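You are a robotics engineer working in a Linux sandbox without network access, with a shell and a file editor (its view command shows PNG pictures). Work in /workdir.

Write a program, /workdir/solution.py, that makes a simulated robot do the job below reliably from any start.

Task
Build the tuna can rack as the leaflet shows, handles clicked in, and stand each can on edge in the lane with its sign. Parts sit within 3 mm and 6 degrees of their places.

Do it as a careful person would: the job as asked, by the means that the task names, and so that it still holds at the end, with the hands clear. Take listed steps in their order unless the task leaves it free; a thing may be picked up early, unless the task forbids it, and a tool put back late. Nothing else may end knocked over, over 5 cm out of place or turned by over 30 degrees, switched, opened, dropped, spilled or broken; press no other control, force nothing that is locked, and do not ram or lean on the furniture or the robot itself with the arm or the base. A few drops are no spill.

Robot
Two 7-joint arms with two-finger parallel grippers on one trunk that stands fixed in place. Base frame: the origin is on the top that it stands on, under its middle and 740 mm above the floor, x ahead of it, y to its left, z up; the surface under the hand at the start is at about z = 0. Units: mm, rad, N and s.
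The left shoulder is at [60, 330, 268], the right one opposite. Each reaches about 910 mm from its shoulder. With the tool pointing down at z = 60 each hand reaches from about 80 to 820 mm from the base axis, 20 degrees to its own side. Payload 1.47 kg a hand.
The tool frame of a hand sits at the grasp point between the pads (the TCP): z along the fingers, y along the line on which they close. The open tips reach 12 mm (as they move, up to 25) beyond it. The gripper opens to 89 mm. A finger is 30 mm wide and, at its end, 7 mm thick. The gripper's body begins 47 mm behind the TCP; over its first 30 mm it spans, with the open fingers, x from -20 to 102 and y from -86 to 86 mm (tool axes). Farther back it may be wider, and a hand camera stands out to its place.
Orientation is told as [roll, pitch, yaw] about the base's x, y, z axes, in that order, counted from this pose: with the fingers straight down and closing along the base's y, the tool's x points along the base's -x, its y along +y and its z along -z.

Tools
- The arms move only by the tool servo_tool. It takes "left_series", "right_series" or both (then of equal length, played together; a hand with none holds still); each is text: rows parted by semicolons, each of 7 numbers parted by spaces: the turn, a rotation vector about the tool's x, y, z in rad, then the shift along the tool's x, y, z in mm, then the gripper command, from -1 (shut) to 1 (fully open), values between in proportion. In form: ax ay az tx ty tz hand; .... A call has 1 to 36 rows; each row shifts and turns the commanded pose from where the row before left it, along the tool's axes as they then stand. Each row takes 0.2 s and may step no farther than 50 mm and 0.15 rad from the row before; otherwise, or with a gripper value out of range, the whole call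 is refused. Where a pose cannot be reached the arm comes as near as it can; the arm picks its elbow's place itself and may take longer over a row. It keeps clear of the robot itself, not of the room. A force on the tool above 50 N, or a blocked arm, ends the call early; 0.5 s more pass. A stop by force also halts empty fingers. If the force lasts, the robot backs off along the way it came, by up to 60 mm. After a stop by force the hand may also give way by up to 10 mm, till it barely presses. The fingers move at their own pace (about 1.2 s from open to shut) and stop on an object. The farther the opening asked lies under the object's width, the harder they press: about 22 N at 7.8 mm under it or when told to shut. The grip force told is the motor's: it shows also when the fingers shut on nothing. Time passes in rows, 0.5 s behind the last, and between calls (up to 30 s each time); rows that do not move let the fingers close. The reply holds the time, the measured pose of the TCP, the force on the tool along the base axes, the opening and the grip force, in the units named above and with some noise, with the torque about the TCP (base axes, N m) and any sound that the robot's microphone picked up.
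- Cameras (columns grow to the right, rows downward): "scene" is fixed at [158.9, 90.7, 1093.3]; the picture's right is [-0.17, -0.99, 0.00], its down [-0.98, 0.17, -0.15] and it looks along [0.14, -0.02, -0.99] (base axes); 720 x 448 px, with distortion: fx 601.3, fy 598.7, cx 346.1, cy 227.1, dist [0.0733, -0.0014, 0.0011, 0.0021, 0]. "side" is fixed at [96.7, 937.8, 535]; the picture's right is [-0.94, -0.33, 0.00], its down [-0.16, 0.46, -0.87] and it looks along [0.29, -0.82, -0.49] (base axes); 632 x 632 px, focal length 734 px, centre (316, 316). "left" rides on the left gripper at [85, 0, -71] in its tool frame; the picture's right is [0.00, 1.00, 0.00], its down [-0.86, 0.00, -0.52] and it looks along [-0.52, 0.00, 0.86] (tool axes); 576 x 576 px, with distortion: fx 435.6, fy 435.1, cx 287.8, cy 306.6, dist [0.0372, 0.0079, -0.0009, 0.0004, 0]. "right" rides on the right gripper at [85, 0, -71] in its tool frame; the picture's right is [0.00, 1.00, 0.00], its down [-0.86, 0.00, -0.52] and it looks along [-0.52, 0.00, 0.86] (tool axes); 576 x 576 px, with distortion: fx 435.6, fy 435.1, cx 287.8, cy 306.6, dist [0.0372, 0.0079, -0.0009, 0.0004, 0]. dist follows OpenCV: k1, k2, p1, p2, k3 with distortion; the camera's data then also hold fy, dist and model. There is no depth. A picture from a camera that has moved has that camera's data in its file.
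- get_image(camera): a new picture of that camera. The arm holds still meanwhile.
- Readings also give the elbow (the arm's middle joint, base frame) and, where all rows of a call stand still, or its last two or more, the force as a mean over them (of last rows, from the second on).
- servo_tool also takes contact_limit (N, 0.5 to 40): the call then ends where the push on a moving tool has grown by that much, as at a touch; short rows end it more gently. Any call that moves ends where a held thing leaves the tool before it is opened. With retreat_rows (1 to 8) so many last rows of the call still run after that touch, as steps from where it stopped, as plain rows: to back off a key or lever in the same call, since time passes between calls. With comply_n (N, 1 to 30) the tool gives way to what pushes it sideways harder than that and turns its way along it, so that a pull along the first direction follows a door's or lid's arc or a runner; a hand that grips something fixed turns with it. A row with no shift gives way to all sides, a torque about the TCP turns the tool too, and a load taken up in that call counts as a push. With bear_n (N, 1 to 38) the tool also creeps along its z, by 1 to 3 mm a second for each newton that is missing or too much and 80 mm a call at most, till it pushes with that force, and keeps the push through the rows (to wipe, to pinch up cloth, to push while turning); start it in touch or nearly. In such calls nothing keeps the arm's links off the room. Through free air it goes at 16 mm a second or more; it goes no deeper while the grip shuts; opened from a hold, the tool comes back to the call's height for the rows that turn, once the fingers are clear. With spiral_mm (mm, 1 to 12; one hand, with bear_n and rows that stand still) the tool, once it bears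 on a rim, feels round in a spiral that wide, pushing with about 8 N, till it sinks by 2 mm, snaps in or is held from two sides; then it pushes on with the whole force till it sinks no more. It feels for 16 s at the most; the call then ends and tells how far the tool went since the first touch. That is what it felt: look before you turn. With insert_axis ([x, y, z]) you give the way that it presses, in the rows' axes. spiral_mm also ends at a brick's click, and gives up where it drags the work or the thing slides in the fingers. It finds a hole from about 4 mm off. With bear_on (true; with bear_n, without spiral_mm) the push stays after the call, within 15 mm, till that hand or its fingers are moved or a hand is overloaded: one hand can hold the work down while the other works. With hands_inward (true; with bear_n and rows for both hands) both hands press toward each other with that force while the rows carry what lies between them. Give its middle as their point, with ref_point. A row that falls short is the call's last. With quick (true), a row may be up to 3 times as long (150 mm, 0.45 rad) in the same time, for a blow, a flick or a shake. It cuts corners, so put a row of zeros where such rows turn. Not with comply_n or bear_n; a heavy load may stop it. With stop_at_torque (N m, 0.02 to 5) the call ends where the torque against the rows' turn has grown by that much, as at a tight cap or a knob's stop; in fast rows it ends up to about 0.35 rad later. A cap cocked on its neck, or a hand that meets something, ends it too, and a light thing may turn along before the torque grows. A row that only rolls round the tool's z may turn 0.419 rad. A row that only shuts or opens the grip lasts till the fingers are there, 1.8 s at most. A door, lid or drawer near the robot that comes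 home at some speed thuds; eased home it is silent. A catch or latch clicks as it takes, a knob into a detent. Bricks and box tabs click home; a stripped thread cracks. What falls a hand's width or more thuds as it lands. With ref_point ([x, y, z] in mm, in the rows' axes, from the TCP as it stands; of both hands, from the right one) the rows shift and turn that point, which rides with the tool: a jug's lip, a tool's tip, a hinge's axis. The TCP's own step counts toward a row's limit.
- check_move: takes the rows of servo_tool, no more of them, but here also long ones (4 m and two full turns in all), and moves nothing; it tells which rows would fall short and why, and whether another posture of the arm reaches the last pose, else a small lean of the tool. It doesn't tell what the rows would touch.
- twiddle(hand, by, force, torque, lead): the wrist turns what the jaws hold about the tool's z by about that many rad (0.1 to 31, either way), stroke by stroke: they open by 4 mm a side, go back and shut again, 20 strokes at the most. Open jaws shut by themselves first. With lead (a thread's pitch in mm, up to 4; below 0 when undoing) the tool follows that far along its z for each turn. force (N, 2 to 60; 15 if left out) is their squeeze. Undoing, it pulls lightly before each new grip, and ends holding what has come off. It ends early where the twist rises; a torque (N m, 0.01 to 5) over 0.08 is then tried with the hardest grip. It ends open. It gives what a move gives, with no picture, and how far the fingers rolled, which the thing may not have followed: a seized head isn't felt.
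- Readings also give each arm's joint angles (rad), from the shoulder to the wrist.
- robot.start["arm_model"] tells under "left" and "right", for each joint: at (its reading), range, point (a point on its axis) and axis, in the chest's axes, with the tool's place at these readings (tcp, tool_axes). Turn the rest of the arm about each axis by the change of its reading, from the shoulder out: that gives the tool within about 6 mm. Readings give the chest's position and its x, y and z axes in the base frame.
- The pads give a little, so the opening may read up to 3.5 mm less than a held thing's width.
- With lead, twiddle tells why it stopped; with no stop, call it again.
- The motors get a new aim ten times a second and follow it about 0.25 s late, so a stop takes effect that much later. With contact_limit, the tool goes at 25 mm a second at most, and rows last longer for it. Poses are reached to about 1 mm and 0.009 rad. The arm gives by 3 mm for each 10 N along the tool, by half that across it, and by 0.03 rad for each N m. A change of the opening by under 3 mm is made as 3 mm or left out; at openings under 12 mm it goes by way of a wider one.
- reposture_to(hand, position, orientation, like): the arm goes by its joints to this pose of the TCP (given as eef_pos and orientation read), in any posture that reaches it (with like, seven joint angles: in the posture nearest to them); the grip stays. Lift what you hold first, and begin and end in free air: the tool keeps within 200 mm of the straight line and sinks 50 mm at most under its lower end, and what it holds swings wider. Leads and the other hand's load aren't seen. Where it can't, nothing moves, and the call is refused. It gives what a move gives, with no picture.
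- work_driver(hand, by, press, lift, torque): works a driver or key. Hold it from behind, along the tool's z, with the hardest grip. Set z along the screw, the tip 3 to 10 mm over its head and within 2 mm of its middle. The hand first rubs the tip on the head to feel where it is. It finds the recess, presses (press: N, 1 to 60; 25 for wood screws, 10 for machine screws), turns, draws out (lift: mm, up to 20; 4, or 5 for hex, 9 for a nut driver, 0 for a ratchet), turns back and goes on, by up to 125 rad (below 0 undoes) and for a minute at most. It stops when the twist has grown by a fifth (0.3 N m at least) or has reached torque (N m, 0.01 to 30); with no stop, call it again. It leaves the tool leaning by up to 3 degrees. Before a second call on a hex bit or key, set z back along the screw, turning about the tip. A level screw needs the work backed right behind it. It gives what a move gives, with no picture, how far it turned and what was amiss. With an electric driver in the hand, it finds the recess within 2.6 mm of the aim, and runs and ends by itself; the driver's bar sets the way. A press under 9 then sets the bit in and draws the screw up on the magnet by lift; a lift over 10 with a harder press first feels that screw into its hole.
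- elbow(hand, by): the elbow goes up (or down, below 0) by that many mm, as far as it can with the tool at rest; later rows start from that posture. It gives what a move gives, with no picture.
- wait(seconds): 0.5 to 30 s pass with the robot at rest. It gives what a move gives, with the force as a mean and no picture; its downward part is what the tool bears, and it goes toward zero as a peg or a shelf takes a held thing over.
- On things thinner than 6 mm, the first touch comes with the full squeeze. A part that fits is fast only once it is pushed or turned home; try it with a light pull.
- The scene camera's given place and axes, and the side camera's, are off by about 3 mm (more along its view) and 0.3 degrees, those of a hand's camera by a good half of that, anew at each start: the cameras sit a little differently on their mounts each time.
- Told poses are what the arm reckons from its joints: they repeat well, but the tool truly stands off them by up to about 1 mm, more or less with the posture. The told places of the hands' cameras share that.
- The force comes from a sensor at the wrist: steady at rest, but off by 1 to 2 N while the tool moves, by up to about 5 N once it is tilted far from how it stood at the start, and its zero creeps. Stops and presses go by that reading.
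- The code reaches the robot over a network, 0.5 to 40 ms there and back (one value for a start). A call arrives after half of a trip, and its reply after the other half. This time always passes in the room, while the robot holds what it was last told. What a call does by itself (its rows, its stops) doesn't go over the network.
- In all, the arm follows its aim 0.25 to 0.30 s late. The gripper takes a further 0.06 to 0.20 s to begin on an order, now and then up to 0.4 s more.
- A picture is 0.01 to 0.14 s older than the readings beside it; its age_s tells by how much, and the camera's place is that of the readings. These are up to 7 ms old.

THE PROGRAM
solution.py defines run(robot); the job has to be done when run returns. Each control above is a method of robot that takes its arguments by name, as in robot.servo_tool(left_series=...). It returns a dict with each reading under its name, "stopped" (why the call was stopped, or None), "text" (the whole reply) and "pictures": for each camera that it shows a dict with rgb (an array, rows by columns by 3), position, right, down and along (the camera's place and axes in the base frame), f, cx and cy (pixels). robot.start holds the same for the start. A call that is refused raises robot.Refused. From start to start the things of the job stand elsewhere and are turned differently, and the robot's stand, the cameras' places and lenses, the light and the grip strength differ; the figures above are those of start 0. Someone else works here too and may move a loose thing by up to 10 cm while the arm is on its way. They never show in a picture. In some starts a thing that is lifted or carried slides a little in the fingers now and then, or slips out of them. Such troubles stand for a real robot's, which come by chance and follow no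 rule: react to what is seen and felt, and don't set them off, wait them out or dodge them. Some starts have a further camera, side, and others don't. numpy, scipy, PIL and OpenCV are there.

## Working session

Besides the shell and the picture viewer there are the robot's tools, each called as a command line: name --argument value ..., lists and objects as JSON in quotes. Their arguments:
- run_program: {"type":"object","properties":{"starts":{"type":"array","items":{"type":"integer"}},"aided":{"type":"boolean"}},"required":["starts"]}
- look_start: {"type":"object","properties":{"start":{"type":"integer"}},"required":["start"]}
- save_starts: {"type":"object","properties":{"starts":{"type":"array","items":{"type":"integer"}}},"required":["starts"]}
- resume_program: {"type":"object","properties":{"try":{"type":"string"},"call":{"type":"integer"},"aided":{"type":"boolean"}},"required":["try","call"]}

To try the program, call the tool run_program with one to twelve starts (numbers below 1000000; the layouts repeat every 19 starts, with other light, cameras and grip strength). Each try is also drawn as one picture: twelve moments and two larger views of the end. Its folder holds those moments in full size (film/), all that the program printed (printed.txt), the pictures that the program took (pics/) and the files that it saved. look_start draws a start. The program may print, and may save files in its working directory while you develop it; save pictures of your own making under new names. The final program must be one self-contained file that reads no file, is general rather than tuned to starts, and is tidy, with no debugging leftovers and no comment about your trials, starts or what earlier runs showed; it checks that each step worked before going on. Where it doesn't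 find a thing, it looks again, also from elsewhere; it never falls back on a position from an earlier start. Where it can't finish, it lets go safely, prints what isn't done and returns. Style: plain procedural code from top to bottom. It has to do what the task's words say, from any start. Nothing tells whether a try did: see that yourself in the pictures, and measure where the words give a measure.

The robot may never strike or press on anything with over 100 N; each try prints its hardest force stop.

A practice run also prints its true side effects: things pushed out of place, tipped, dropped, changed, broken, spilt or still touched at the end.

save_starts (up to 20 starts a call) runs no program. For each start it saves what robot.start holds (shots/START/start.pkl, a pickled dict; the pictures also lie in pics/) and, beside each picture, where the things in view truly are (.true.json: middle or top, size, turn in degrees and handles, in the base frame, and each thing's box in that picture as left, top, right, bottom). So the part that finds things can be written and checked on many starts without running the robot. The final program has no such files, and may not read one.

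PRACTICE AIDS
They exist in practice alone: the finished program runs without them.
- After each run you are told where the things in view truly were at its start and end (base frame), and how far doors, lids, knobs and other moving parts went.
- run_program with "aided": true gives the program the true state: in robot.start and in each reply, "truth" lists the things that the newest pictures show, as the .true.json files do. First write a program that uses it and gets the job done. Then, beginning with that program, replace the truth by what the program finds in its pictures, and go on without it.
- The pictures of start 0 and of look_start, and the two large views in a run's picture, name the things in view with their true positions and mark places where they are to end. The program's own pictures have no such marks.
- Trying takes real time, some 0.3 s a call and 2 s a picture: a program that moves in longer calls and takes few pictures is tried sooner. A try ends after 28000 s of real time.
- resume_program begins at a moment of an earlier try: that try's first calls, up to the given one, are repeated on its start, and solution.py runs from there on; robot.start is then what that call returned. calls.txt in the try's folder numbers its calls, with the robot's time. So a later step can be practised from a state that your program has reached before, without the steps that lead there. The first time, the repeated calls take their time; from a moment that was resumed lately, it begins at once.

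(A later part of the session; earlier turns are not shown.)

```bash
cd /workdir; cat src/c_vision.py src/d_search.py
```

```text
# ---------------------------------------------------------------- seeing

def grain_of(image):
    """Across which direction the picture changes at each pixel, as cosine and sine of twice its angle."""
    field = ((cv2.Sobel(image, -1, 1, 0, ksize=1) + 1j * cv2.Sobel(image, -1, 0, 1, ksize=1)) ** 2).sum(2)
    field /= np.abs(field) + 250
    return np.dstack([field.real, field.imag]).astype(np.float32)


def make_view(hand, picture, at, width):
    """A picture with its camera's pose and the boxes round the fingers that show in it."""
    camera = pose(*picture["position"])
    axes = np.array([picture["right"], picture["down"], picture["along"]], float).T
    camera[:3, :3] = Rotation.from_matrix(axes).as_matrix()
    tip = np.interp(width, [0, 46, 70, 89], [25.5, 24, 19.5, 13])
    fingers = []
    for side in (-1, 1):
        fingers.append((at @ pose(0, side * (width / 2 + 8), 35 - tip), np.array([16.5, 9, 36.5])))
        fingers.append((at @ pose(0, side * (width / 2 + 46), 66 - tip), np.array([22, 44, 37])))
    image = cv2.GaussianBlur(picture["rgb"].astype(np.float32), (0, 0), 0.7)
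    return dict(picture, image=image, grain=cv2.GaussianBlur(grain_of(image), (0, 0), 0.6), hand=at,
                told=camera, camera=camera @ S["mount"][hand], blocks=fingers)


def look(hand):
    picture = S["robot"].get_image(camera=hand)["pictures"][hand]
    return make_view(hand, picture, where(hand), read(hand, "gripper_width"))


def past(view, kind, place):
    """The view without what a part hides."""
    return dict(view, blocks=[*view["blocks"], block(kind, place)])


def project(view, points):
    local = carry(inv(view["camera"]), points)
    x, y = np.moveaxis(local[..., :2] / np.maximum(local[..., 2:], 1), -1, 0)
    k1, k2, p1, p2, k3 = view.get("dist", np.zeros(5))
    r2 = np.minimum(x * x + y * y, 3)
    swell = 1 + r2 * (k1 + r2 * (k2 + r2 * k3))
    return np.stack([view["cx"] + view["f"] * (x * swell + 2 * p1 * x * y + p2 * (r2 + 2 * x * x)),
                     view["cy"] + view.get("fy", view["f"]) * (y * swell + 2 * p2 * x * y + p1 * (r2 + 2 * y * y))], -1)


def sample(image, pixels):
    flat = pixels.astype(np.float32).reshape(len(pixels), -1, 2)
    values = cv2.remap(image, flat[..., 0], flat[..., 1], cv2.INTER_LINEAR, borderMode=cv2.BORDER_REPLICATE)
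    return values.reshape(pixels.shape[:-1] + image.shape[2:])


def unit(vectors):
    return vectors / (norm(vectors, axis=-1, keepdims=True) + 1e-9)


def dot(one, other):
    return (one * other).sum(-1)


def in_sight(view, points, blocks=()):
    """Which points lie in the picture with no finger or box in front of them."""
    pixels = project(view, points)
    seen = ((pixels > 4) & (pixels < np.array(view["image"].shape[1::-1]) - 5)).all(-1)
    for i, (middle, half) in enumerate([*view["blocks"], *blocks]):
        start = carry(inv(middle), points)
        ray = carry(inv(middle), view["camera"][:3, 3]) - start + 1e-9
        low, high = (-half - start) / ray, (half - start) / ray
        enters, leaves = np.minimum(low, high).max(-1), np.maximum(low, high).min(-1)
        seen &= (enters > leaves) | ((leaves if i < len(view["blocks"]) else enters) < 0)
    return seen


def visible_edges(view, thing, place):
    """The edge points of a thing that show: place, direction and darker side in its own frame."""
    table, blocks = thing
    points, ways, radius = table[:, :3], table[:, 3:6], table[:, 12:13]
    eye = carry(inv(place), view["camera"][:3, 3])
    ray = eye - points
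    ray -= ways * dot(ray, ways)[:, None]
    lean = np.clip(radius / norm(ray, axis=1, keepdims=True), -1, 1)
    offset = radius * (np.sqrt(1 - lean ** 2) * np.cross(ways, unit(ray)) + lean * unit(ray))
    points = points + offset
    faces = dot(table[:, 6:12].reshape(-1, 2, 3), unit(ray)[:, None])
    smooth = np.abs(dot(table[:, 6:9], table[:, 9:12]) - 0.87) < 0.1
    shows = np.where(smooth, faces.prod(1) < 0, faces.max(1) > 0.15)
    outline = (np.abs(dot(unit(eye - points), ways)) < 0.9) & (dot(unit(offset), table[:, 6:9]) > -0.01)
    shows = np.where(radius[:, 0] == 0, shows, outline)
    shows &= in_sight(view, carry(place, points), [(place @ middle, half) for middle, half in blocks])
    darker = (table[:, 9:12] - unit(offset)) * table[:, 13:]
    return points[shows], ways[shows], darker[shows]


def find_edges(view, thing, place, reach):
    """Look across each edge for the picture's own edge, so many pixels to either side."""
    points, ways, darker = visible_edges(view, thing, place)
    if len(points) == 0:
        return points, np.zeros((0, 2)), np.zeros((0, 2)), np.zeros(0)
    pixels = project(view, carry(place, points))
    along = unit(project(view, carry(place, points + 0.1 * ways)) - pixels)
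    across = along[:, ::-1] * [-1, 1]
    sign = np.sign(dot(project(view, carry(place, points + 0.1 * darker)) - pixels, across))
    marks = steps(reach + 1, 0.5)
    line = pixels[:, None] + marks[:, None] * across[:, None]
    profile = sum(sample(view["image"], line + shift * along[:, None]) for shift in (-1, 0, 1)) / 3
    slope = profile[:, 2:] - profile[:, :-2]
    slope = np.where(sign[:, None] == 0, norm(slope, axis=2) / 1.5, -sign[:, None] * slope[..., :2].mean(2))
    before, peak, after = slope[:, :-2], slope[:, 1:-1], slope[:, 2:]
    merit = np.sqrt(np.maximum(peak, 0)) * (peak >= before) * (peak >= after) * np.exp(-(marks[2:-2] / reach) ** 2)
    best = np.arange(len(points)), merit.argmax(1)
    offset = marks[2:-2][best[1]] + 0.25 * ((before - after) / np.minimum(before - 2 * peak + after, -1e-3))[best]
    strength = np.where(merit[best] > 0, peak[best], 0)
    return points, pixels + offset.clip(-reach, reach)[:, None] * across, across, strength ** 2 / (strength ** 2 + 16)


def comb(views, thing, guess, **ranges):
    """Of a grid of small changes to a guess, the pose whose edges match the pictures best, and how well."""
    axes = [ranges.get(name, [0.0]) for name in ("x", "y", "z", "roll", "pitch", "yaw")]
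    changes = np.stack(np.meshgrid(*axes), -1).reshape(-1, 6)
    turns = Rotation.from_euler("xyz", changes[:, 3:]).as_matrix().transpose(0, 2, 1)
    total, count = np.zeros(len(changes)), 10
    for view in views:
        points, ways, _ = visible_edges(view, thing, guess)
        if len(points):
            along = unit(project(view, carry(guess, points + 0.1 * ways)) - project(view, carry(guess, points)))
            wanted = np.c_[along[:, 1] ** 2 - along[:, 0] ** 2, -2 * along[:, 0] * along[:, 1]]
            pixels = project(view, carry(guess, points @ turns + changes[:, None, :3]))
            total += dot(sample(view["grain"], pixels), wanted).sum(1)
            count += len(points)
    return guess @ pose(*changes[total.argmax()]), total.max() / count


def steps(reach, step):
    return np.arange(-reach, reach + step / 2, step)


def fit(views, thing, guess, freedom, reaches=(10, 6, 4, 2.5, 2.5)):
    """The pose near a guess at which a thing's edges meet the pictures', and the share that do.

    freedom is how far the guess may be off along and about the thing's own axes.
    """
    change, prior, share = np.zeros(6), 1 / np.square(freedom), 0.0
    nudges = np.diag([0.01, 0.01, 0.01, 1e-4, 1e-4, 1e-4])
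    for reach in reaches:
        found = [find_edges(view, thing, guess @ pose(*change), reach) for view in views]
        trust = np.concatenate([edges[3] for edges in found])
        if len(trust) < 12:
            return guess, 0.0

        def misses(change):
            place = guess @ pose(*change)
            return np.concatenate([dot(project(view, carry(place, points)) - pixels, across)
                                   for view, (points, pixels, across, _) in zip(views, found)])

        miss = misses(change)
        jacobian = np.array([(misses(change + nudge) - miss) / nudge.max() for nudge in nudges])
        for _ in range(5):
            weighted = jacobian * trust / (1 + (4 * miss / reach) ** 2)
            update = -np.linalg.solve(weighted @ jacobian.T + np.diag(prior), weighted @ miss + prior * change)
            change, miss = change + update, miss + update @ jacobian
        share = np.mean(trust * np.exp(-(miss / 0.9) ** 2))
    return guess @ pose(*change), share


def mount_error(views, sightings):
    """How a hand's camera sits on its mount, from the base as seen with the hand turned about one axis.

    Also gives the base's pose and by how much the views still disagree.
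    """
    def misses(values):
        mount, base = pose(*values[:6]), sightings[0] @ pose(*values[6:])
        views_apart = [numbers(inv(base) @ view["told"] @ mount @ inv(view["camera"]) @ seen)
                       / [0.3, 0.3, 0.3, 0.002, 0.002, 0.002] for view, seen in zip(views, sightings)]
        on_table = (numbers(base)[2:5] - [BASE_TOP, 0, 0]) / [0.5, 0.003, 0.003]
        return np.r_[values[:6] / [2, 2, 3, 0.004, 0.004, 0.004], on_table, np.ravel(views_apart)]

    solved = least_squares(misses, np.zeros(12))
    return pose(*solved.x[:6]), sightings[0] @ pose(*solved.x[6:]), np.abs(solved.fun[9:]).max()


# ---------------------------------------------------------------- searching

CELL, SPAN = 2.0, 300.0
CORE = {"panel": 20.0, "rail": 17.0, "sign": 18.0, "can": 45.0, "handle": HANDLE_BAR}
STANDS_AT = {"panel": 10.0, "rail": 10.0, "sign": 10.0, "can": 10.0, "handle": 11.5}


def tint(rgb, colour):
    """How much of a colour there is in these pixels, from about 0 to 1."""
    red, green, blue = np.moveaxis(rgb + 8.0, -1, 0)
    if colour == "blue":
        amount = (blue - red) / (blue + red) * 3
    elif colour == "red":
        amount = (red - green) / (red + green) * 4 - 0.6
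    elif colour == "yellow":
        amount = (green - blue) / (green + blue) * 3 - 0.4 - np.maximum(red / green - 1.35, 0) * 3
    else:
        amount = 1.2 - red / np.median(red) * 1.2 - np.abs(red - blue) / (red + blue)
    return amount.clip(0, 1)


def colour_of(view, kind, place):
    """Which lane's colour the top of a standing sign or can has."""
    length, width, height = SIZE[kind]
    top = [(x * length, y * width, height - 70 * x * x * (kind == "can")) for x in steps(0.3, 0.05) for y in (-0.2, 0.2)]
    pixels = sample(view["image"], project(view, carry(place, top)))
    return max(LANE_X, key=lambda colour: tint(pixels, colour).mean())


def from_above(view, image, centre, z):
    """A picture as it lies on a level plane, and where the plane shows in it."""
    steps = np.arange(-SPAN, SPAN + 1, CELL)
    points = np.stack(np.broadcast_arrays(centre[0] + steps[None], centre[1] + steps[:, None], z), -1)
    return sample(image, project(view, points)), in_sight(view, points).astype(np.float32)


def edge_layers(views, thing, centre, z):
    """For each height at which a thing has upper edges: the pictures' edge directions there, and its own."""
    table = thing[0]
    table = table[(np.maximum(table[:, 8], table[:, 11]) > 0.6) & (table[:, 12] == 0) & (np.abs(table[:, 5]) < 0.5)]
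    heights = table[:, 2].round()
    layers = []
    for height in np.unique(heights):
        rows = table[heights == height]
        if len(rows) > len(table) / 8:
            flats = [from_above(view, view["image"], centre, z + height) for view in views]
            field = sum(grain_of(flat) @ [1, 1j] * cv2.erode(seen, np.ones((3, 3))) for flat, seen in flats)
            layers.append((field, rows[:, 0] + 1j * rows[:, 1], -(rows[:, 3] + 1j * rows[:, 4]) ** 2, 2))
    return layers


def colour_layers(views, kind, colour, centre, z, roll=0.0):
    """Where all pictures have a colour at the height of a part's core, and the core's patch with a margin."""
    length, width = {"can": (56, 36), "sign": (34, 6 + 28 * abs(np.sin(roll))), "handle": (74, 10)}[kind]
    flats = [from_above(view, tint(view["image"], colour), centre, z) for view in views]
    field = np.min([np.where(seen, flat, 1) for flat, seen in flats], 0) * (sum(seen for _, seen in flats) >= 2)
    field = cv2.morphologyEx(field, cv2.MORPH_CLOSE, np.ones((9, 9) if kind == "can" else (2, 2)))
    x, y = np.mgrid[-length / 2 - 12:length / 2 + 13:CELL, -width / 2 - 12:width / 2 + 13:CELL]
    inside = (np.abs(x) <= length / 2) & (np.abs(y) <= width / 2)
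    weights = np.where(inside, 1 / inside.sum(), -(0.5 if kind == "can" else 2.0) / (~inside).sum())
    return [(field + 0j, (x + 1j * y).ravel(), weights.ravel(), 0)]


def sweep(layers, centre, z, yaws, count):
    """The poses at which the layers' patterns match their fields best."""
    size = layers[0][0].shape[0]
    padded = fft.next_fast_len(size + 90)
    spectra = [fft.fft2(field.astype(np.complex64), (padded, padded)) for field, *_ in layers]
    best, best_yaw = np.full((size, size), -np.inf, np.float32), np.zeros((size, size))
    for yaw in yaws:
        total = 0
        for spectrum, (_, points, weights, order) in zip(spectra, layers):
            cells = points * np.exp(1j * yaw) / CELL
            kernel = np.zeros((padded, padded), np.complex64)
            np.add.at(kernel, (cells.imag.round().astype(int), cells.real.round().astype(int)),
                      weights * np.exp(1j * order * yaw))
            total = total + spectrum * fft.fft2(kernel).conj()
        score = fft.ifft2(total).real[:size, :size]
        best_yaw[score > best] = yaw
        best = np.maximum(best, score)
    rows, columns = np.nonzero((best == cv2.dilate(best, np.ones((7, 7)))) & (best > 0.3 * best.max()))
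    return [pose(centre[0] - SPAN + CELL * columns[i], centre[1] - SPAN + CELL * rows[i], z,
                 yaw=best_yaw[rows[i], columns[i]]) for i in np.argsort(-best[rows, columns])[:count]]


def sight(views, kind, guess, reach):
    """A standing part's pose from each view, searched for so far about a guess, with the share of edges met."""
    thing = alone(kind)
    if kind == "can":
        turns = np.radians(range(0, 180, 10) if reach > 10 else (-5, 0, 5))
        place = max((comb(views, thing, guess @ pose(yaw=yaw), x=steps(reach, reach / 10), y=steps(reach, reach / 10))
                     for yaw in turns), key=lambda result: result[1])[0]
    else:
        place = comb(views, thing, guess, x=steps(reach, reach / 14), y=steps(3, reach / 20),
                     yaw=steps(6, 1.5) / max(SIZE[kind][0], 60))[0]
    return [fit([view], thing, place, [3, 3, 0.5, 0.002, 0.002, 0.05], (4, 2.5, 2.5)) for view in views]


def find_parts(views, kind, colour, centre):
    """The parts of a kind that stand about a spot and show in both views, surest first."""
    z = STANDS_AT[kind]
    if colour:
        layers = colour_layers(views, kind, colour, centre, z + (34 if kind == "sign" else CORE[kind]))
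        guesses = sweep(layers, centre, z, np.radians(range(0, 180, 10)), 8)
    else:
        guesses = sweep(edge_layers(views, alone(kind), centre, z), centre, z, np.radians(range(0, 180, 2)), 24)
    sightings = []
    for guess in guesses:
        (one, share), (other, other_share) = sight(views, kind, guess, 20)
        if min(share, other_share) > 0.42 and apart(one, other) < 4:
            sightings.append((share + other_share, level(between(one, other, 0.5), z)))
    found = []
    for _, place in sorted(sightings, key=lambda sighting: -sighting[0]):
        if all((np.abs((inv(place) @ other)[:2, 3]) > [SIZE[kind][0], 25]).any() for other in found):
            found.append(place)
    return found


def core(kind, place):
    return place @ pose(z=CORE[kind])


def sunk_in(kind, place, blocks):
    """Whether a part at this pose would lie in the table or in one of these boxes."""
    length, _, height = SIZE[kind]
    points = carry(place, [(x * length, 0, z * height) for x in steps(0.4, 0.1) for z in (0.3, 0.6, 0.9)])
    inside = [(np.abs(carry(inv(middle), points)) < half).all(1) for middle, half in blocks]
    return np.any([points[:, 2] < 0, *inside], 0).mean() > 0.3


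def fallen_guesses(views, kind, colour, centre):
    """Rough poses for a part that may stand, lean or lie at any height."""
    turns = {"handle": [pose(roll=roll) for roll in np.radians(range(0, 360, 15))],
             "can": [pose(yaw=yaw) for yaw in np.radians(range(0, 180, 15))],
             "sign": [pose(), pose(pitch=np.pi / 2)]}.get(kind, [pose(), pose(roll=np.pi)])
    guesses = []
    for roll in np.radians([0] if kind in ("can", "handle") else [0, 25, 50, 70, 90]):
        lowest = 6 if kind == "handle" else CORE[kind] * np.cos(roll) + 3 * np.sin(roll)
        for z in lowest + np.arange(0, 80 if kind == "handle" else 50, 7 if colour else 5):
            if colour:
                layers, count = colour_layers(views, kind, colour, centre, z, roll), 2
            else:
                layers, count = edge_layers(views, model([(kind, pose(roll=roll) @ pose(z=-CORE[kind]))]), centre, z), 8
            yaws = np.radians(range(0, 360 if 0 < roll < 1.5 else 180, 10 if colour else 2))
            guesses += [place @ pose(roll=roll) @ turn @ pose(z=-CORE[kind])
                        for place in sweep(layers, centre, z, yaws, count) for turn in turns]
    return guesses


def find_fallen(views, kind, colour, centre, blocks):
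    """The poses in which a fallen part may lie about a spot, outside these boxes, surest first."""
    table, own = alone(kind)
    ends = table[np.abs(table[:, 3]) < 0.5]
    thing, turn = (np.vstack([table, ends, ends]), own), 6 / max(SIZE[kind][0], 40)
    aside = steps(6 if colour else 2, 2)
    rough = [comb(views, thing, guess, x=steps(9 if colour else 18, 1.5), y=aside, z=aside)
             for guess in fallen_guesses(views, kind, colour, centre) if not sunk_in(kind, guess, blocks)]
    sightings = []
    for place, _ in sorted(rough, key=lambda result: -result[1])[:80]:
        place = comb(views, thing, place, x=steps(1.5, 1.5), y=steps(3, 1.5), z=steps(1.5, 1.5),
                     roll=steps(0.15, 0.15), yaw=steps(turn, turn))[0]
        freedom = [3, 3, 3, 0.1, 0.002 if kind == "can" else 0.1, 0.1]
        sightings.append(fit(views, thing, place, freedom, (5, 4, 2.5, 2.5)))
    found = []
    for place, share in sorted(sightings, key=lambda sighting: -sighting[1]):
        if share > 0.45 and not sunk_in(kind, place, blocks + [block(kind, other, 12) for other in found]):
            found.append(place)
    return found[:3]
```

```bash
cd /workdir; cat -n src/e_job.py | sed -n 1,290p
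```

```text
     1	
     2	
     3	# ---------------------------------------------------------------- the rack
     4	
     5	SIDE_SPOT = {"left": (330.0, 410.0), "right": (330.0, -200.0)}
     6	MIDDLE_SPOT = (320.0, 100.0)
     7	
     8	
     9	def rack():
    10	    """The base with all that is in it. The cans may roll, so they only count for what they hide."""
    11	    table, blocks = model([("base", pose())] + [part for part in S["placed"] if part[0] != "can"])
    12	    return table, blocks + [block(kind, spot, 3) for kind, spot in S["placed"] if kind == "can"]
    13	
    14	
    15	def over_base(points, margin=0.0):
    16	    return (np.abs(carry(inv(S["base"]), points)[:, :2]) < np.array(SIZE["base"][:2]) / 2 + margin).all(1).any()
    17	
    18	
    19	def sight_base(view, guess, reach=4.0):
    20	    thing = rack()
    21	    place = comb([view], thing, guess, x=steps(reach, reach / 4), y=steps(reach, reach / 4),
    22	                 z=steps(2 * reach - 8, 2.7), yaw=steps(reach, reach / 3) / 200)[0]
    23	    return fit([view], thing, place, [3, 3, 3, 0.005, 0.005, 0.03], (6, 4, 2.5, 2.5))
    24	
    25	
    26	def find_base(hand, held=None):
    27	    """Look for the base from above: where it was last, then from other sides and over other spots."""
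    28	    x, y = MIDDLE_SPOT if S["base"] is None else S["base"][:2, 3]
    29	    for dx, dy, turn in ((0, 0, 90), (0, 0, 270), (0, 0, 180), (0, 150, 90), (0, -150, 270), (60, 0, 180)):
    30	        spot = pose(x + dx, y + dy, 300)
    31	        travel(hand, [spot @ pose(yaw=bearing(hand, spot) + np.radians(turn)) @ pose(-60)], 300)
    32	        view = look(hand)
    33	        if held:
    34	            view = past(view, held[0], view["hand"] @ held[1])
    35	        guesses = sweep(edge_layers([view], rack(), spot[:2, 3], BASE_TOP), spot[:2, 3], BASE_TOP,
    36	                        np.radians(range(0, 360, 2)), 8)
    37	        place, share = max((sight_base(view, guess) for guess in guesses), key=lambda seen: seen[1], default=(0, 0))
    38	        if share > 0.52:
    39	            S["base"] = level(place, BASE_TOP)
    40	            return
    41	    raise GiveUp("the base is not to be seen")
    42	
    43	
    44	def park(hand):
    45	    spot = pose(330, 380 * SIDE[hand], 250)
    46	    travel(hand, [spot @ pose(yaw=QUARTER), spot @ pose(yaw=-QUARTER)], 250)
    47	
    48	
    49	def take_turn(hand):
    50	    """Clear the other hand away for this one."""
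    51	    if S["working"] != hand:
    52	        park(OTHER[hand])
    53	        S["working"] = hand
    54	
    55	
    56	def calibrate(hand):
    57	    """Learn how the hand's camera sits, by looking at the base with the hand turned three ways."""
    58	    take_turn(hand)
    59	    for attempt in range(4):
    60	        if attempt or S["base"] is None:
    61	            find_base(hand)
    62	        base, views, seen = S["base"], [], []
    63	        for turn in np.radians((60, 180, 300)):
    64	            at = pose(*base[:2, 3], TRAVEL_Z, yaw=bearing(hand, base) + turn)
    65	            if views:
    66	                move(hand, at, rest=2)
    67	            else:
    68	                travel(hand, [at], TRAVEL_Z)
    69	            views.append(look(hand))
    70	            seen.append(sight_base(views[-1], base, 8.0))
    71	        mount, base, misfit = mount_error(views, [place for place, _ in seen])
    72	        if misfit < 3 and min(share for _, share in seen) > 0.55:
    73	            S["mount"][hand], S["base"] = mount, base
    74	            return
    75	    raise GiveUp(f"the {hand} camera's views of the base do not agree")
    76	
    77	
    78	# ---------------------------------------------------------------- taking a standing part
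    79	
    80	GRIP_AT = {"panel": pose(-5, 0, 44), "rail": pose(-7, 0, 38), "sign": pose(0, 0, 41),
    81	           "handle": pose(0, 0, 61), "can": pose(0, 0, 68)}
    82	THICK = {"panel": 6.0, "rail": 6.0, "sign": 6.0, "handle": 12.0, "can": 38.0}
    83	FINGER_TIP = 25.5
    84	
    85	
    86	def hand_for(spot):
    87	    hand = "left" if spot[1] > 0 else "right"
    88	    take_turn(hand)
    89	    return hand
    90	
    91	
    92	def open_above(hand, z):
    93	    rise(hand, z)
    94	    move(hand, width=OPEN)
    95	
    96	
    97	def survey(hand, spot, z, back, turns):
    98	    """Pictures of a stretch of the table from several sides."""
    99	    open_above(hand, TRAVEL_Z)
   100	    middle, views = pose(*spot), []
   101	    for turn in np.radians(turns) + bearing(hand, middle):
   102	        travel(hand, [middle @ pose(z=z, yaw=turn) @ pose(-back)], z)
   103	        views.append(look(hand))
   104	    return views
   105	
   106	
   107	def holding(hand, thickness):
   108	    return -4 < read(hand, "gripper_width") - thickness < 2 and read(hand, "finger_force") > 8
   109	
   110	
   111	def grasp(hand, thickness):
   112	    """Shut the fingers. True if they hold something this thick."""
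   113	    move(hand, width=0)
   114	    if holding(hand, thickness):
   115	        S["load"][hand] = thickness
   116	    return hand in S["load"]
   117	
   118	
   119	def let_go(hand, gap):
   120	    S["load"].pop(hand, None)
   121	    move(hand, width=min(read(hand, "gripper_width") + gap, OPEN))
   122	
   123	
   124	def take(hand, kind, guess, colour=None):
   125	    """Look at a standing part from close by, grip it and lift it. Gives its pose in the hand, or None."""
   126	    length, _, height = SIZE[kind]
   127	    z, opening = guess[2, 3], THICK[kind] + 18
   128	    open_above(hand, TRAVEL_Z)
   129	    if kind == "rail":
   130	        travel(hand, [guess @ pose(yaw=turn) @ pose(-20) for turn in (QUARTER, -QUARTER)], z + 160)
   131	        (place, share), = sight([look(hand)], kind, guess, 10)
   132	        if share < 0.45:
   133	            return None
   134	        guess = level(place, z)
   135	    back = pose(-max(length / 2 - 70, 0)) @ GRIP_AT[kind]
   136	    guess = travel(hand, [guess @ back, guess @ HALF_TURN @ back], z + height + 55) @ inv(back)
   137	    view = look(hand)
   138	    (place, share), = sight([view], kind, guess, 6)
   139	    if share < 0.42 or (colour in LANE_X and colour_of(view, kind, place) != colour):
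   140	        return None
   141	    if kind == "rail":
   142	        place = place @ pose((inv(place) @ guess)[0, 3])
   143	    place = level(place, z)
   144	    grip = place @ GRIP_AT[kind]
   145	    move(hand, level(grip, z + height + 35), width=opening)
   146	    move(hand, width=opening)
   147	    if move(hand, grip, contact_limit=6) and grasp(hand, THICK[kind]):
   148	        held = inv(where(hand)) @ place
   149	        move(hand, grip @ pose(z=20), step=10)
   150	        if holding(hand, THICK[kind]):
   151	            return pose(held[0, 3], 0, held[2, 3])
   152	        move(hand, grip, contact_limit=3)
   153	    S["load"].clear()
   154	    move(hand, width=opening)
   155	    return None
   156	
   157	
   158	def fetch_standing(kind, colour, spot):
   159	    """Take one of the parts that stand on a tray about a spot. Gives hand and pose in it, or None."""
   160	    hand = hand_for(spot)
   161	    if spot not in S["surveys"]:
   162	        S["surveys"][spot] = survey(hand, spot, 340, 100, (90, -90)), {}
   163	    views, stock = S["surveys"][spot]
   164	    if (kind, colour) not in stock:
   165	        stock[kind, colour] = [place for place in find_parts(views, kind, colour, spot)
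   166	                               if not over_base([place[:3, 3]])]
   167	    while stock[kind, colour]:
   168	        held = take(hand, kind, stock[kind, colour].pop(0), colour)
   169	        if held is not None:
   170	            return hand, held
   171	    del S["surveys"][spot]
   172	    return None
   173	
   174	
   175	# ---------------------------------------------------------------- taking a fallen part
   176	
   177	SHOVES = ((65, 0), (0, 35), (0, -45), (-70, 0), (50, 30))
   178	
   179	
   180	def grips_on(kind):
   181	    """The ways to grip a part, each with its width there: by its faces, or across it where it lies."""
   182	    length, _, height = SIZE[kind]
   183	    along = (0, 28, -28, 70, -70, 55, -55) if length > 100 else (0,)
   184	    if kind == "sign":
   185	        across = [(pose(0, 19, 10, roll=-QUARTER) @ pose(yaw=QUARTER), length)]
   186	    elif kind == "handle":
   187	        across = [(pose(x, 17, 22, roll=-QUARTER) @ pose(yaw=QUARTER), THICK[kind]) for x in (35, -35)]
   188	    else:
   189	        across = [(pose(x, 19, height / 2, roll=-QUARTER), height) for x in along[::-1]]
   190	    return [(pose(x) @ GRIP_AT[kind], THICK[kind]) for x in along] + across
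   191	
   192	
   193	def grab(hand, kind, place):
   194	    """Feel for a grip on a part that stands, leans or lies, and lift it. Gives its pose in the hand, or None."""
   195	    if place[2, 1] < 0:
   196	        place = place @ HALF_TURN
   197	    for grip, width in grips_on(kind):
   198	        if (place @ grip)[2, 2] < 0.7:
   199	            continue
   200	        try:
   201	            goal = travel(hand, [place @ grip, place @ grip @ HALF_TURN], 140)
   202	        except OutOfReach:
   203	            continue
   204	        move(hand, width=width + 11)
   205	        above = goal @ pose(z=80)
   206	        if move(hand, above, contact_limit=5) and move(hand, goal @ pose(z=18), step=4, contact_limit=4):
   207	            if not move(hand, goal, step=2, contact_limit=3):
   208	                move(hand, S["aim"][hand] @ pose(z=1))
   209	            if (inv(goal) @ where(hand))[2, 3] < 6 and grasp(hand, width):
   210	                held = inv(S["aim"][hand]) @ place
   211	                if move(hand, pose(z=80) @ S["aim"][hand], step=4, contact_limit=10):
   212	                    return held
   213	                move(hand, goal, contact_limit=3)
   214	        S["load"].clear()
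   215	        move(hand, width=width + 11)
   216	        move(hand, above, step=20, contact_limit=10)
   217	    return None
   218	
   219	
   220	def shove(hand, kind, place, along, aside):
   221	    """Press the shut fingers lightly on a fallen part and drag it to a freer place."""
   222	    middle = level(core(kind, place))
   223	    if middle[:2, 0] @ middle[:2, 3] < 0:
   224	        middle = middle @ HALF_TURN
   225	    top = travel(hand, [middle, middle @ HALF_TURN], 140) @ pose(z=FINGER_TIP)
   226	    move(hand, width=0)
   227	    if move(hand, top @ pose(z=12), step=4, contact_limit=4):
   228	        move(hand, top @ pose(z=-3), step=2, contact_limit=3)
   229	    move(hand, S["aim"][hand] @ pose(z=-1.2))
   230	    move(hand, pose(*middle[:3, :2] @ [along, aside]) @ S["aim"][hand], step=2, contact_limit=15)
   231	    open_above(hand, TRAVEL_Z)
   232	    find_base(hand)
   233	
   234	
   235	def hand_over(giver, kind, held):
   236	    """Turn a part that is gripped across upright, and take it by its faces with the other hand."""
   237	    taker = OTHER[giver]
   238	    upright = pose(340, -40 * SIDE[giver], 200, yaw=QUARTER - QUARTER * SIDE[giver])
   239	    flat, turned = upright @ pose(roll=QUARTER) @ inv(held), upright @ inv(held)
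   240	    x = inv(held)[0, 3]
   241	    shift = {"sign": pose(z=12), "handle": pose(-np.copysign(5, x))}.get(kind, pose(x - np.copysign(60, x)))
   242	    travel(giver, [flat], flat[2, 3])
   243	    move(giver, turned, rest=2)
   244	    S["working"] = taker
   245	    grip = travel(taker, [upright @ shift @ turn @ GRIP_AT[kind] for turn in (pose(), HALF_TURN)], 330)
   246	    move(taker, width=THICK[kind] + 18)
   247	    if not (move(taker, grip, contact_limit=5) and grasp(taker, THICK[kind])):
   248	        raise Lost(giver)
   249	    let_go(giver, 12)
   250	    move(giver, turned @ pose(z=40), step=10)
   251	    move(taker, level(grip, 330), step=20)
   252	    move(giver, pose(0, 150 * SIDE[giver]) @ S["aim"][giver])
   253	    move(giver, pose(0, 220 * SIDE[giver]) @ flat)
   254	    park(giver)
   255	    return taker, inv(grip) @ upright
   256	
   257	
   258	def fetch_fallen(kind, colour, spot, base_only=False):
   259	    """Take a part that has fallen about a spot. Gives hand and pose in it, or None."""
   260	    for along, aside in SHOVES:
   261	        hand = hand_for(spot)
   262	        shoulder = np.array(S["robot"].start["arm_model"][hand]["point"][0][:2])
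   263	        spot = shoulder + (spot - shoulder) * max(1, 250 / norm(spot - shoulder))
   264	        views = survey(hand, spot, 280, 70, (90, 180, 270))
   265	        blocks = [(S["base"] @ middle, half) for middle, half in rack()[1]]
   266	        if kind == "sign":
   267	            blocks += [block("can", place, 5) for place in find_parts(views[::2], "can", colour, spot)]
   268	        line = [(x * SIZE[kind][0], 0, CORE[kind]) for x in steps(0.5, 0.1)]
   269	        places = [place for place in find_fallen(views, kind, colour, spot, blocks)
   270	                  if not base_only or over_base(carry(place, line), 15)]
   271	        if not places:
   272	            break
   273	        S["surveys"].clear()
   274	        for place in places:
   275	            held = grab(hand, kind, place)
   276	            if held is not None:
   277	                return (hand, held) if held[2, 2] > 0.5 else hand_over(hand, kind, held)
   278	        shove(hand, kind, places[0], along, aside)
   279	        spot = places[0][:2, 3]
   280	    return None
   281	
   282	
   283	def clear_base(kind, colour, spot):
   284	    return fetch_fallen(kind, colour, spot, base_only=True)
   285	
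   286	
   287	def pick(kind, colour, dropped):
   288	    """Find a part and take it, looking ever farther for it.
   289	
   290	    What has just dropped on the base comes first, then what stands, which makes room round what lies.
```

```bash
cd /workdir; cat -n src/e_job.py | sed -n 290,560p; cat src/z_debug.py; cat src/ex11.py; cat mk.sh
```

```text
   290	    What has just dropped on the base comes first, then what stands, which makes room round what lies.
   291	    Gives the hand, the part's pose in it, and whether that pose is sure.
   292	    """
   293	    home = "right" if kind in ("sign", "can") else "left"
   294	    x, y = SIDE_SPOT[home]
   295	    drops = [spot for other, spot in S["drops"][::-1] if other == kind]
   296	    farther = [(x, y), (x + 80, y + 80), (x - 80, y), (x + 80, y - 80), MIDDLE_SPOT, SIDE_SPOT[OTHER[home]], (x, y)]
   297	    searches = ([(clear_base, spot) for spot in drops[:dropped]] + [(fetch_standing, (x, y))] * 2
   298	                + [(fetch_fallen, spot) for spot in drops]
   299	                + [(fetch, spot) for spot in farther for fetch in (fetch_fallen, fetch_standing)])
   300	    for fetch, spot in searches:
   301	        try:
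   302	            taken = fetch(kind, colour, spot)
   303	            if taken:
   304	                return *taken, fetch is fetch_standing
   305	        except OutOfReach:
   306	            if S["load"]:
   307	                raise
   308	    raise GiveUp(f"found no {kind} to take")
   309	
   310	
   311	# ---------------------------------------------------------------- placing
   312	
   313	SIDEWAYS = (0, 0.5, -0.5, 0, 1.0, -1.0, 1.6, -1.6)
   314	HOPS = (0, 1.3, -1.3, 2.6, -2.6, 3.9, -3.9)
   315	ROUND = ((0, 0), (1, 0), (-1, 0), (0, 1), (0, -1), (2, 0), (-2, 0), (1, 1), (-1, -1), (1, -1), (-1, 1), (0, 2), (0, -2))
   316	IN_HAND = {"handle": [1, 0.3, 0.3, 0.03, 0.003, 0.005], "rail": [0.1, 0.5, 0.1, 0.002, 0.001, 0.004]}
   317	
   318	
   319	def height_over(hand, held, target):
   320	    return (inv(target) @ where(hand) @ held)[2, 3]
   321	
   322	
   323	def flat_beside(kind, spot):
   324	    """A flat place near a part's spot on which it can stand; for a rail, the panels' tops."""
   325	    inward = -np.copysign(16, spot[1, 3])
   326	    shift = {"panel": pose(14), "sign": pose(0, -8.5), "handle": pose(0, 10), "rail": pose(10, inward, 32)}[kind]
   327	    return S["base"] @ shift @ level(spot, 0)
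   328	
   329	
   330	def slide_felt(hand, held, flat):
   331	    """Stand the held part on a flat place, and tell how much lower it hangs than thought."""
   332	    if move(hand, flat @ pose(z=14) @ inv(held), contact_limit=5):
   333	        move(hand, flat @ pose(z=-4) @ inv(held), step=2, contact_limit=3)
   334	    return height_over(hand, held, flat)
   335	
   336	
   337	def take_again(hand, kind, place):
   338	    held = take(hand, kind, level(place))
   339	    if held is None:
   340	        raise Lost(hand)
   341	    return held
   342	
   343	
   344	def regrip(hand, kind, flat):
   345	    """Take a fresh grip on the part that stands on a flat place. Gives its pose in the hand."""
   346	    if kind != "handle":
   347	        let_go(hand, 7)
   348	        move(hand, S["aim"][hand] @ pose(z=35), step=8)
   349	        return take_again(hand, kind, flat)
   350	    let_go(hand, 4)
   351	    grip = max((flat @ turn @ GRIP_AT[kind] for turn in (pose(), HALF_TURN)),
   352	               key=lambda grip: grip[:3, 0] @ where(hand)[:3, 0])
   353	    move(hand, grip, step=4, contact_limit=5)
   354	    if not grasp(hand, THICK[kind]):
   355	        raise Lost(hand)
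   356	    return inv(GRIP_AT[kind])
   357	
   358	
   359	def slot_in(hand, kind, held, target):
   360	    """Dip a plate's near corner into its slot, slide it to the slot's end, level it and lower it."""
   361	    half, rim = SIZE[kind][0] / 2, -(inv(S["base"]) @ target)[2, 3]
   362	
   363	    def corner(x, y, z, lift=5.8):
   364	        return target @ pose(x - half, y, z, pitch=-lift / (2 * half)) @ pose(half) @ inv(held)
   365	
   366	    for y in SIDEWAYS:
   367	        if not move(hand, corner(3.5, y, rim + 4), contact_limit=15):
   368	            return False
   369	        if move(hand, corner(3.5, y, rim - 3.5), step=2, contact_limit=4):
   370	            move(hand, corner(-2.5, y, rim - 3.5), step=1, contact_limit=2.5)
   371	            x = (inv(target) @ S["aim"][hand] @ held @ pose(-half))[0, 3] + half
   372	            if move(hand, corner(x, y, 2.5, 0), step=0.5, contact_limit=10):
   373	                move(hand, corner(x + 0.6, y, -3, 0), step=1.5, contact_limit=6)
   374	                if height_over(hand, held, target) < 2.5:
   375	                    return True
   376	        move(hand, S["aim"][hand] @ pose(z=4))
   377	    return False
   378	
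   379	
   380	def lap_on(hand, kind, held, target):
   381	    """Lower a rail into the panels' notches, and hop along until its own notches take the panels."""
   382	    for y in HOPS[:5]:
   383	        if not move(hand, target @ pose(0, y, 34) @ inv(held), contact_limit=15):
   384	            return False
   385	        for x in HOPS + (0,):
   386	            move(hand, level(target @ pose(x, y) @ inv(held), S["aim"][hand][2, 3]))
   387	            move(hand, target @ pose(x, y, 7) @ inv(held), step=2, contact_limit=5)
   388	            height = height_over(hand, held, target)
   389	            if height < 11:
   390	                return True
   391	            move(hand, S["aim"][hand] @ pose(z=3))
   392	            if height > 22:
   393	                break
   394	        else:
   395	            return True
   396	    return False
   397	
   398	
   399	def click_in(hand, kind, held, target):
   400	    """Feel a handle's pins into their holes and push until it clicks."""
   401	    for x, y in ROUND:
   402	        move(hand, S["aim"][hand] @ pose(z=3))
   403	        move(hand, target @ pose(0.9 * x, 0.9 * y, 12) @ inv(held), contact_limit=15)
   404	        move(hand, target @ pose(0.9 * x, 0.9 * y, -3) @ inv(held), step=2, contact_limit=5)
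   405	        if height_over(hand, held, target) < 7:
   406	            move(hand, S["aim"][hand] @ pose(z=-12), step=2, contact_limit=18)
   407	            return True
   408	    return False
   409	
   410	
   411	def set_down(hand, kind, held, target):
   412	    """Lower a can into its lane, at the other end if a can has rolled into the way."""
   413	    across = 2 * (MIDDLE_Y - (inv(S["base"]) @ target)[1, 3])
   414	    hover = S["aim"][hand][2, 3]
   415	    for shift in (0, across):
   416	        spot = pose(*S["base"][:3, 1] * shift) @ target
   417	        move(hand, level(spot @ inv(held), hover))
   418	        move(hand, spot @ pose(z=-3) @ inv(held), step=4, contact_limit=4)
   419	        if height_over(hand, held, spot) < 12:
   420	            return True
   421	        move(hand, level(S["aim"][hand], hover))
   422	    return False
   423	
   424	
   425	def press_home(hand, kind, target, force):
   426	    """Push on a part's top with shut fingers, and tell how much too high it sits."""
   427	    top = target @ pose(z=SIZE[kind][2] + FINGER_TIP)
   428	    move(hand, top @ pose(z=22), step=10)
   429	    move(hand, width=0)
   430	    move(hand, top @ pose(z=-3 - force / 3), step=3, contact_limit=force)
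   431	    height = (inv(top) @ where(hand))[2, 3]
   432	    move(hand, top @ pose(z=30), width=20)
   433	    return height
   434	
   435	
   436	PUT = {"panel": slot_in, "sign": slot_in, "rail": lap_on, "handle": click_in, "can": set_down}
   437	
   438	
   439	def sight_held(view, kind, held):
   440	    freedom = IN_HAND.get(kind, [1.5, 0.5, 0.1, 0.002, 0.001, 0.004])
   441	    place, share = fit([view], alone(kind), view["hand"] @ held, freedom)
   442	    return inv(view["hand"]) @ place, share
   443	
   444	
   445	def put(hand, kind, held, sure, spot):
   446	    """Carry a part to its spot on the base, put it in and check that it sits."""
   447	    top = BASE_TOP + max([0] + [place[2, 3] + SIZE[other][2] for other, place in S["placed"]])
   448	    doubt, S["clicked"] = 0.47, False
   449	    for _ in range(10):
   450	        hover = max(top + 20, 60) - held[2, 3]
   451	        options = [S["base"] @ spot @ turn @ inv(held) for turn in (pose(), HALF_TURN)]
   452	        turned = spot if travel(hand, options, hover) is options[0] else spot @ HALF_TURN
   453	        view = look(hand)
   454	        seen = sight_held(view, kind, held)[0] if sure else held
   455	        base, share = sight_base(past(view, kind, view["hand"] @ seen), S["base"])
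   456	        if share < doubt + 0.03 * apart(base, S["base"]):
   457	            find_base(hand, (kind, held))
   458	            doubt = 0.28
   459	            continue
   460	        S["base"] = level(base)
   461	        target = S["base"] @ turned
   462	        if kind != "can":
   463	            flat = flat_beside(kind, turned)
   464	            move(hand, level(flat @ inv(seen), hover))
   465	            slide = slide_felt(hand, seen, flat)
   466	            if slide > 2 or not sure:
   467	                held, sure = regrip(hand, kind, flat), True
   468	                continue
   469	            seen = seen @ pose(z=-slide)
   470	            move(hand, S["aim"][hand] @ pose(z=4))
   471	        if not PUT[kind](hand, kind, seen, target):
   472	            sure = kind == "can"
   473	            continue
   474	        if kind == "can":
   475	            let_go(hand, 5)
   476	            move(hand, S["aim"][hand] @ pose(z=30), step=10)
   477	            return
   478	        let_go(hand, 8)
   479	        height = press_home(hand, kind, target, 35 if kind == "handle" and not S["clicked"] else 8)
   480	        if height < 1.5 or S["clicked"]:
   481	            return
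   482	        held = take_again(hand, kind, target @ pose(z=height + 1))
   483	    raise GiveUp(f"the {kind} does not go in")
   484	
   485	
   486	# ---------------------------------------------------------------- the job
   487	
   488	def leaflet_steps():
   489	    """Kind, colour and pose on the base of each part, in the leaflet's order."""
   490	    return ([("panel", None, pose(x, MIDDLE_Y, -8, yaw=QUARTER)) for x in PANEL_X]
   491	            + [("rail", None, pose(0, MIDDLE_Y + y, 2)) for y in (-74.5, 74.5)]
   492	            + [("handle", "dark", pose(x, MIDDLE_Y, -9, yaw=QUARTER)) for x in HANDLE_X]
   493	            + [("sign", colour, pose(x, SIGN_Y, -9)) for colour, x in LANE_X.items()]
   494	            + [("can", colour, pose(x * 1.02, MIDDLE_Y + y, yaw=QUARTER))
   495	               for colour, x in LANE_X.items() for y in (34.5, -34.5)])
   496	
   497	
   498	def begin(robot):
   499	    S.clear()
   500	    S.update(robot=robot, reply=robot.start, base=None, placed=[], surveys={}, drops=[], working=None, load={},
   501	             clicked=False, mount={hand: pose() for hand in SIDE}, grip={hand: 1.0 for hand in SIDE})
   502	    S["aim"] = {hand: where(hand) for hand in SIDE}
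   503	
   504	
   505	def empty_hands():
   506	    """Set down what the hands still hold where they are, open them and draw them back."""
   507	    loaded = [hand for hand, thickness in S["load"].items() if holding(hand, thickness)]
   508	    S["load"].clear()
   509	    for hand in (S["working"], OTHER[S["working"]]):
   510	        S["aim"][hand] = where(hand)
   511	        if hand in loaded:
   512	            move(hand, level(where(hand)), contact_limit=10)
   513	            move(hand, level(where(hand), 20), step=4, contact_limit=4)
   514	        let_go(hand, 12)
   515	        if hand == S["working"]:
   516	            rise(hand, TRAVEL_Z)
   517	        else:
   518	            park(hand)
   519	
   520	
   521	def build_in(kind, colour, spot):
   522	    """Fetch one part and put it in, starting over if it slips out of the fingers."""
   523	    for attempt in range(6):
   524	        try:
   525	            hand, held, sure = pick(kind, colour, attempt > 0)
   526	            put(hand, kind, held, sure, spot)
   527	            S["placed"].append((kind, spot))
   528	            return
   529	        except Lost as loss:
   530	            S["drops"].append((kind, tuple(where(loss.args[0])[:2, 3])))
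   531	            S["surveys"].clear()
   532	            empty_hands()
   533	    raise GiveUp(f"the {kind} keeps slipping")
   534	
   535	
   536	def run(robot):
   537	    begin(robot)
   538	    try:
   539	        for hand in ("right", "left"):
   540	            calibrate(hand)
   541	        for kind, colour, spot in leaflet_steps():
   542	            build_in(kind, colour, spot)
   543	        park(S["working"])
   544	        print("The rack is built and filled.")
   545	    except (GiveUp, robot.Refused) as trouble:
   546	        undone = [f"{colour or ''} {kind}".strip() for kind, colour, _ in leaflet_steps()[len(S["placed"]):]]
   547	        print(f"Stopped: {trouble}. Not put in: {', '.join(undone) or 'nothing'}.")
   548	        try:
   549	            empty_hands()
   550	            park(S["working"])
   551	        except (GiveUp, robot.Refused):
   552	            print("The arms could not be parked.")


# ---------------------------------------------------------------- development only
import pickle, time
np.set_printoptions(suppress=True, linewidth=220, precision=3)
_log = open('log.txt', 'w'); D = {'n': 0, 'truth': {}, 'tag': ''}
def log(*a): print(*a, file=_log, flush=True)
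def f6(m): v = numbers(m); return '[%.1f %.1f %.1f | %.0f %.0f %.0f]' % (*v[:3], *(v[3:] * 1000))
def _extra(r): return {a: b for a, b in r.items() if 'as much as was asked' not in str(b) and a not in ('stopped','text','time_s','chest position','chest axes','truth','pictures') and not a.startswith(('left','right'))} or ''
def _wrap(name, after, before=None):
    f = globals()[name]
    def g(*a, **k):
        if before: before(*a, **k)
        r = f(*a, **k); after(r, *a, **k); return r
    globals()[name] = g
def _stop(r):
    s = r['stopped']
    return '' if not s else 'TOUCH' if 'as much as was asked' in s else 'STOP ' + s
def _mv(ok, hand, goal=None, width=None, **k):
    r = S['reply']
    rel = ' rel ' + f6(inv(D['target']) @ where(hand) @ D['held']) if D.get('target') is not None else ''
    log(f"   t{r['time_s']:.1f} {hand[0]}", rel or f6(where(hand)), 'off', f6(inv(S['aim'][hand]) @ where(hand)), 'F', *read(hand,'wrist_force'), 'T', *read(hand,'ft_torque'), 'w', read(hand,'gripper_width'), read(hand,'finger_force'), {a:b for a,b in k.items() if a not in('rest','step')} or '', _stop(r), _extra(r))
_wrap('move', _mv)
_wrap('reposture', lambda ok, hand, goal, j: log(f"   t{S['reply']['time_s']:.1f} {hand[0]} rp", f6(goal), read(hand, 'joint angles'), '' if ok else 'FAILED ' + str(S['reply']['stopped']), 'w', read(hand,'gripper_width'), _extra(S['reply'])))
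def look(hand):
    r = S['robot'].get_image(camera=hand); p = r['pictures'][hand]
    v = make_view(hand, p, where(hand), read(hand, 'gripper_width'))
    D['n'] += 1; name = 'v%03d' % D['n']
    cv2.imwrite(name + '.png', p['rgb'][..., ::-1], [cv2.IMWRITE_PNG_COMPRESSION, 1])
    meta = {k: x for k, x in v.items() if k not in ('rgb', 'image', 'grain')}
    meta.update(width=read(hand, 'gripper_width'), truth=r.get('truth'), base=S['base'], placed=list(S['placed']), tag=D['tag'], side=hand, held=D.get('held'))
    pickle.dump(meta, open(name + '.pkl', 'wb')); log('  look', name, hand, D['tag'])
    D['now'] = r.get('truth') or []
    return v
def _near(kind, P):
    c = carry(P, [0, 0, SIZE[kind][2] / 2]); key = {'can': 'tuna can', 'base': 'rack base'}.get(kind, kind)
    ts = [t for t in D.get('now', []) if key in t['name']]
    if not ts: return ''
    t = min(ts, key=lambda t: norm(c - t['centre']))
    e = P[:3, :3].T @ (t['centre'] - c)
    return 'truth-est %.1f %.1f %.1f yaw %.1f tilt %s' % (*e, (t['yaw'] - np.degrees(numbers(P)[5]) + 90) % 180 - 90, t['tilt'])
_wrap('sight_base', lambda r, v, g, reach=4: log('  base', f6(r[0]), 'moved', f6(inv(g) @ r[0]), 'share %.2f' % r[1], _near('base', r[0])))
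_wrap('sight', lambda r, vs, kind, g, reach: len(vs) == 1 and log('  sight', kind, f6(r[0][0]), 'moved', f6(inv(g) @ r[0][0]), 'share %.2f' % r[0][1], _near(kind, r[0][0])))
_wrap('sight_held', lambda r, v, kind, held: log('  held', kind, f6(r[0]), 'moved', f6(inv(held) @ r[0]), 'share %.2f' % r[1], _near(kind, v['hand'] @ r[0])))
_wrap('find_parts', lambda r, vs, kind, colour, c: log('  found', kind, colour, *[f6(p) for p in r]))
_wrap('mount_error', lambda r, *a: log('  mount', f6(r[0]), 'base', f6(r[1]), 'misfit %.2f' % r[2]))
_wrap('pick', lambda r, kind, colour, d: D.update(tag=f'put {kind}', held=r[1]), lambda kind, colour, d: (log('PICK', len(S['placed']), kind, colour), D.update(tag=f'pick {kind}', held=None)))
for _k, _f in list(PUT.items()):
    def _g(hand, kind, held, target, _f=_f):
        D.update(target=target, held=held); log('  INSERT', kind); r = _f(hand, kind, held, target); D['target'] = None; log('  ->', r); r or print(' not in', len(S['placed'])); return r
    PUT[_k] = _g

class _Robot:
    def __init__(s, r):
        s.r, s.start, s.Refused = r, r.start, r.Refused
    def __getattr__(s, k):
        def call(**a):
            r = getattr(s.r, k)(**a); D['calls'] = D.get('calls', 0) + 1; return r
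        return call
def _save(*a):
    n = len(S['placed']); log('STATE', n, 'after call', D.get('calls', 0))
    pickle.dump(({k: v for k, v in S.items() if k not in ('robot', 'reply', 'surveys')}, D.get('calls', 0)), open(f'state{n}.pkl', 'wb'))
_wrap('pick', lambda *a: None, _save)
def _begun(r, robot):
    S['robot'] = _Robot(robot)
    if 'RESUME' in globals():
        st, D['calls'] = pickle.load(open('/workdir/runs/%s/state%d.pkl' % RESUME, 'rb')); S.update(st)
_wrap('begin', _begun)

_wrap('slide_felt', lambda r, *a: log('  slide %.1f' % r))
_wrap('press_home', lambda r, *a: r > 1 and print(' high', len(S['placed']), round(r, 1)))
_wrap('press_home', lambda r, hand, kind, t, f: log('  pressed', kind, f, 'height %.1f' % r))

def _lost():
    D['lift'] = D.get('lift', 0)
    hand = S['working']; r = S['reply']; log('LOST', f6(where(hand)), r['stopped'], r.get('heard')); D['target'] = None
    print('lost', len(S['placed']), D['tag'], 't', r['time_s'], where(hand)[:3, 3].round(), 'call', D['calls'])
_wrap('empty_hands', lambda r: None, _lost)
def _fallen(r, vs, kind, *a):
    for p in r: log('  fallen', kind, f6(p), 'core', core(kind, p)[:3, 3].round(1))
    for t in D['now']:
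        if kind in t['name'] and kind != 'can': log('     true', t['centre'], t['yaw'], t['tilt'])
    print('fallen', kind, [(*core(kind, p)[:3, 3].round().astype(int).tolist(), round(np.degrees(np.arccos(p[2, 2])))) for p in r], 'call', D['calls'])
_wrap('find_fallen', _fallen)
_wrap('grab', lambda r, *a: (log('  grabbed', r is not None and f6(r)), print(' grab', r is not None and inv(r)[:3, 3].round())), lambda *a: log(' GRAB'))
_wrap('shove', lambda r, *a: None, lambda *a: (log(' SHOVE', a[3:]), print(' shove', a[3:])))
_wrap('hand_over', lambda r, *a: print(' handed'), lambda *a: log(' HAND OVER'))
_wrap('regrip', lambda r, *a: None, lambda *a: log(' REGRIP'))
_wrap('find_base', lambda r, *a: None, lambda *a: (log(' FIND BASE'), S['base'] is not None and print(' find_base', len(S['placed']))))
if True:
    _build, _cal = build_in, calibrate
    def calibrate(hand):
        if 'RESUME' not in globals(): _cal(hand)
    def build_in(kind, colour, spot):
        D['step'] = D.get('step', -1) + 1
        if D['step'] >= len(S['placed']): _build(kind, colour, spot)

_wrap('slide_felt', lambda r, *a: r > 2 and print(' slide', len(S['placed']), round(r, 1)))

_steps, _put = leaflet_steps, put
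LAST = 6
def leaflet_steps(): return _steps()[:LAST]
def put(hand, kind, held, sure, spot):
    if 'rng' not in D:
        st = S['robot'].start; D['rng'] = np.random.default_rng(int(abs(st['left_eef_pos'][0] * 1000 + st['right_eef_pos'][1] * 10)) + SEED)
        D['inject'] = {int(D['rng'].integers(a, b)) for a, b in RANGES}
    rng = D['rng']
    if len(S['placed']) in D['inject']:
        D['inject'].remove(len(S['placed']))
        at = where(hand); f = rng.choice([0, 0.15, 0.4, 0.9], p=[.4, .3, .15, .15]); z = 170 if f else rng.uniform(125, 170)
        move(hand, level(at, z)); goal = level(at, z); goal[:2, 3] += f * (S['base'] - at)[:2, 3]
        move(hand, goal @ pose(yaw=rng.uniform(-1, 1) * f * 0.7, roll=rng.choice([-.2, .2])))
        S['load'].clear(); move(hand, width=THICK[kind] + 18)
        raise Lost(hand)
    _put(hand, kind, held, sure, spot)
SEED, RANGES = 0, ((0, 4), (4, 6))
cd /workdir/src; cat [a-e]_*.py z_debug.py $1 > ../solution.py; python3 -m py_compile ../solution.py
```

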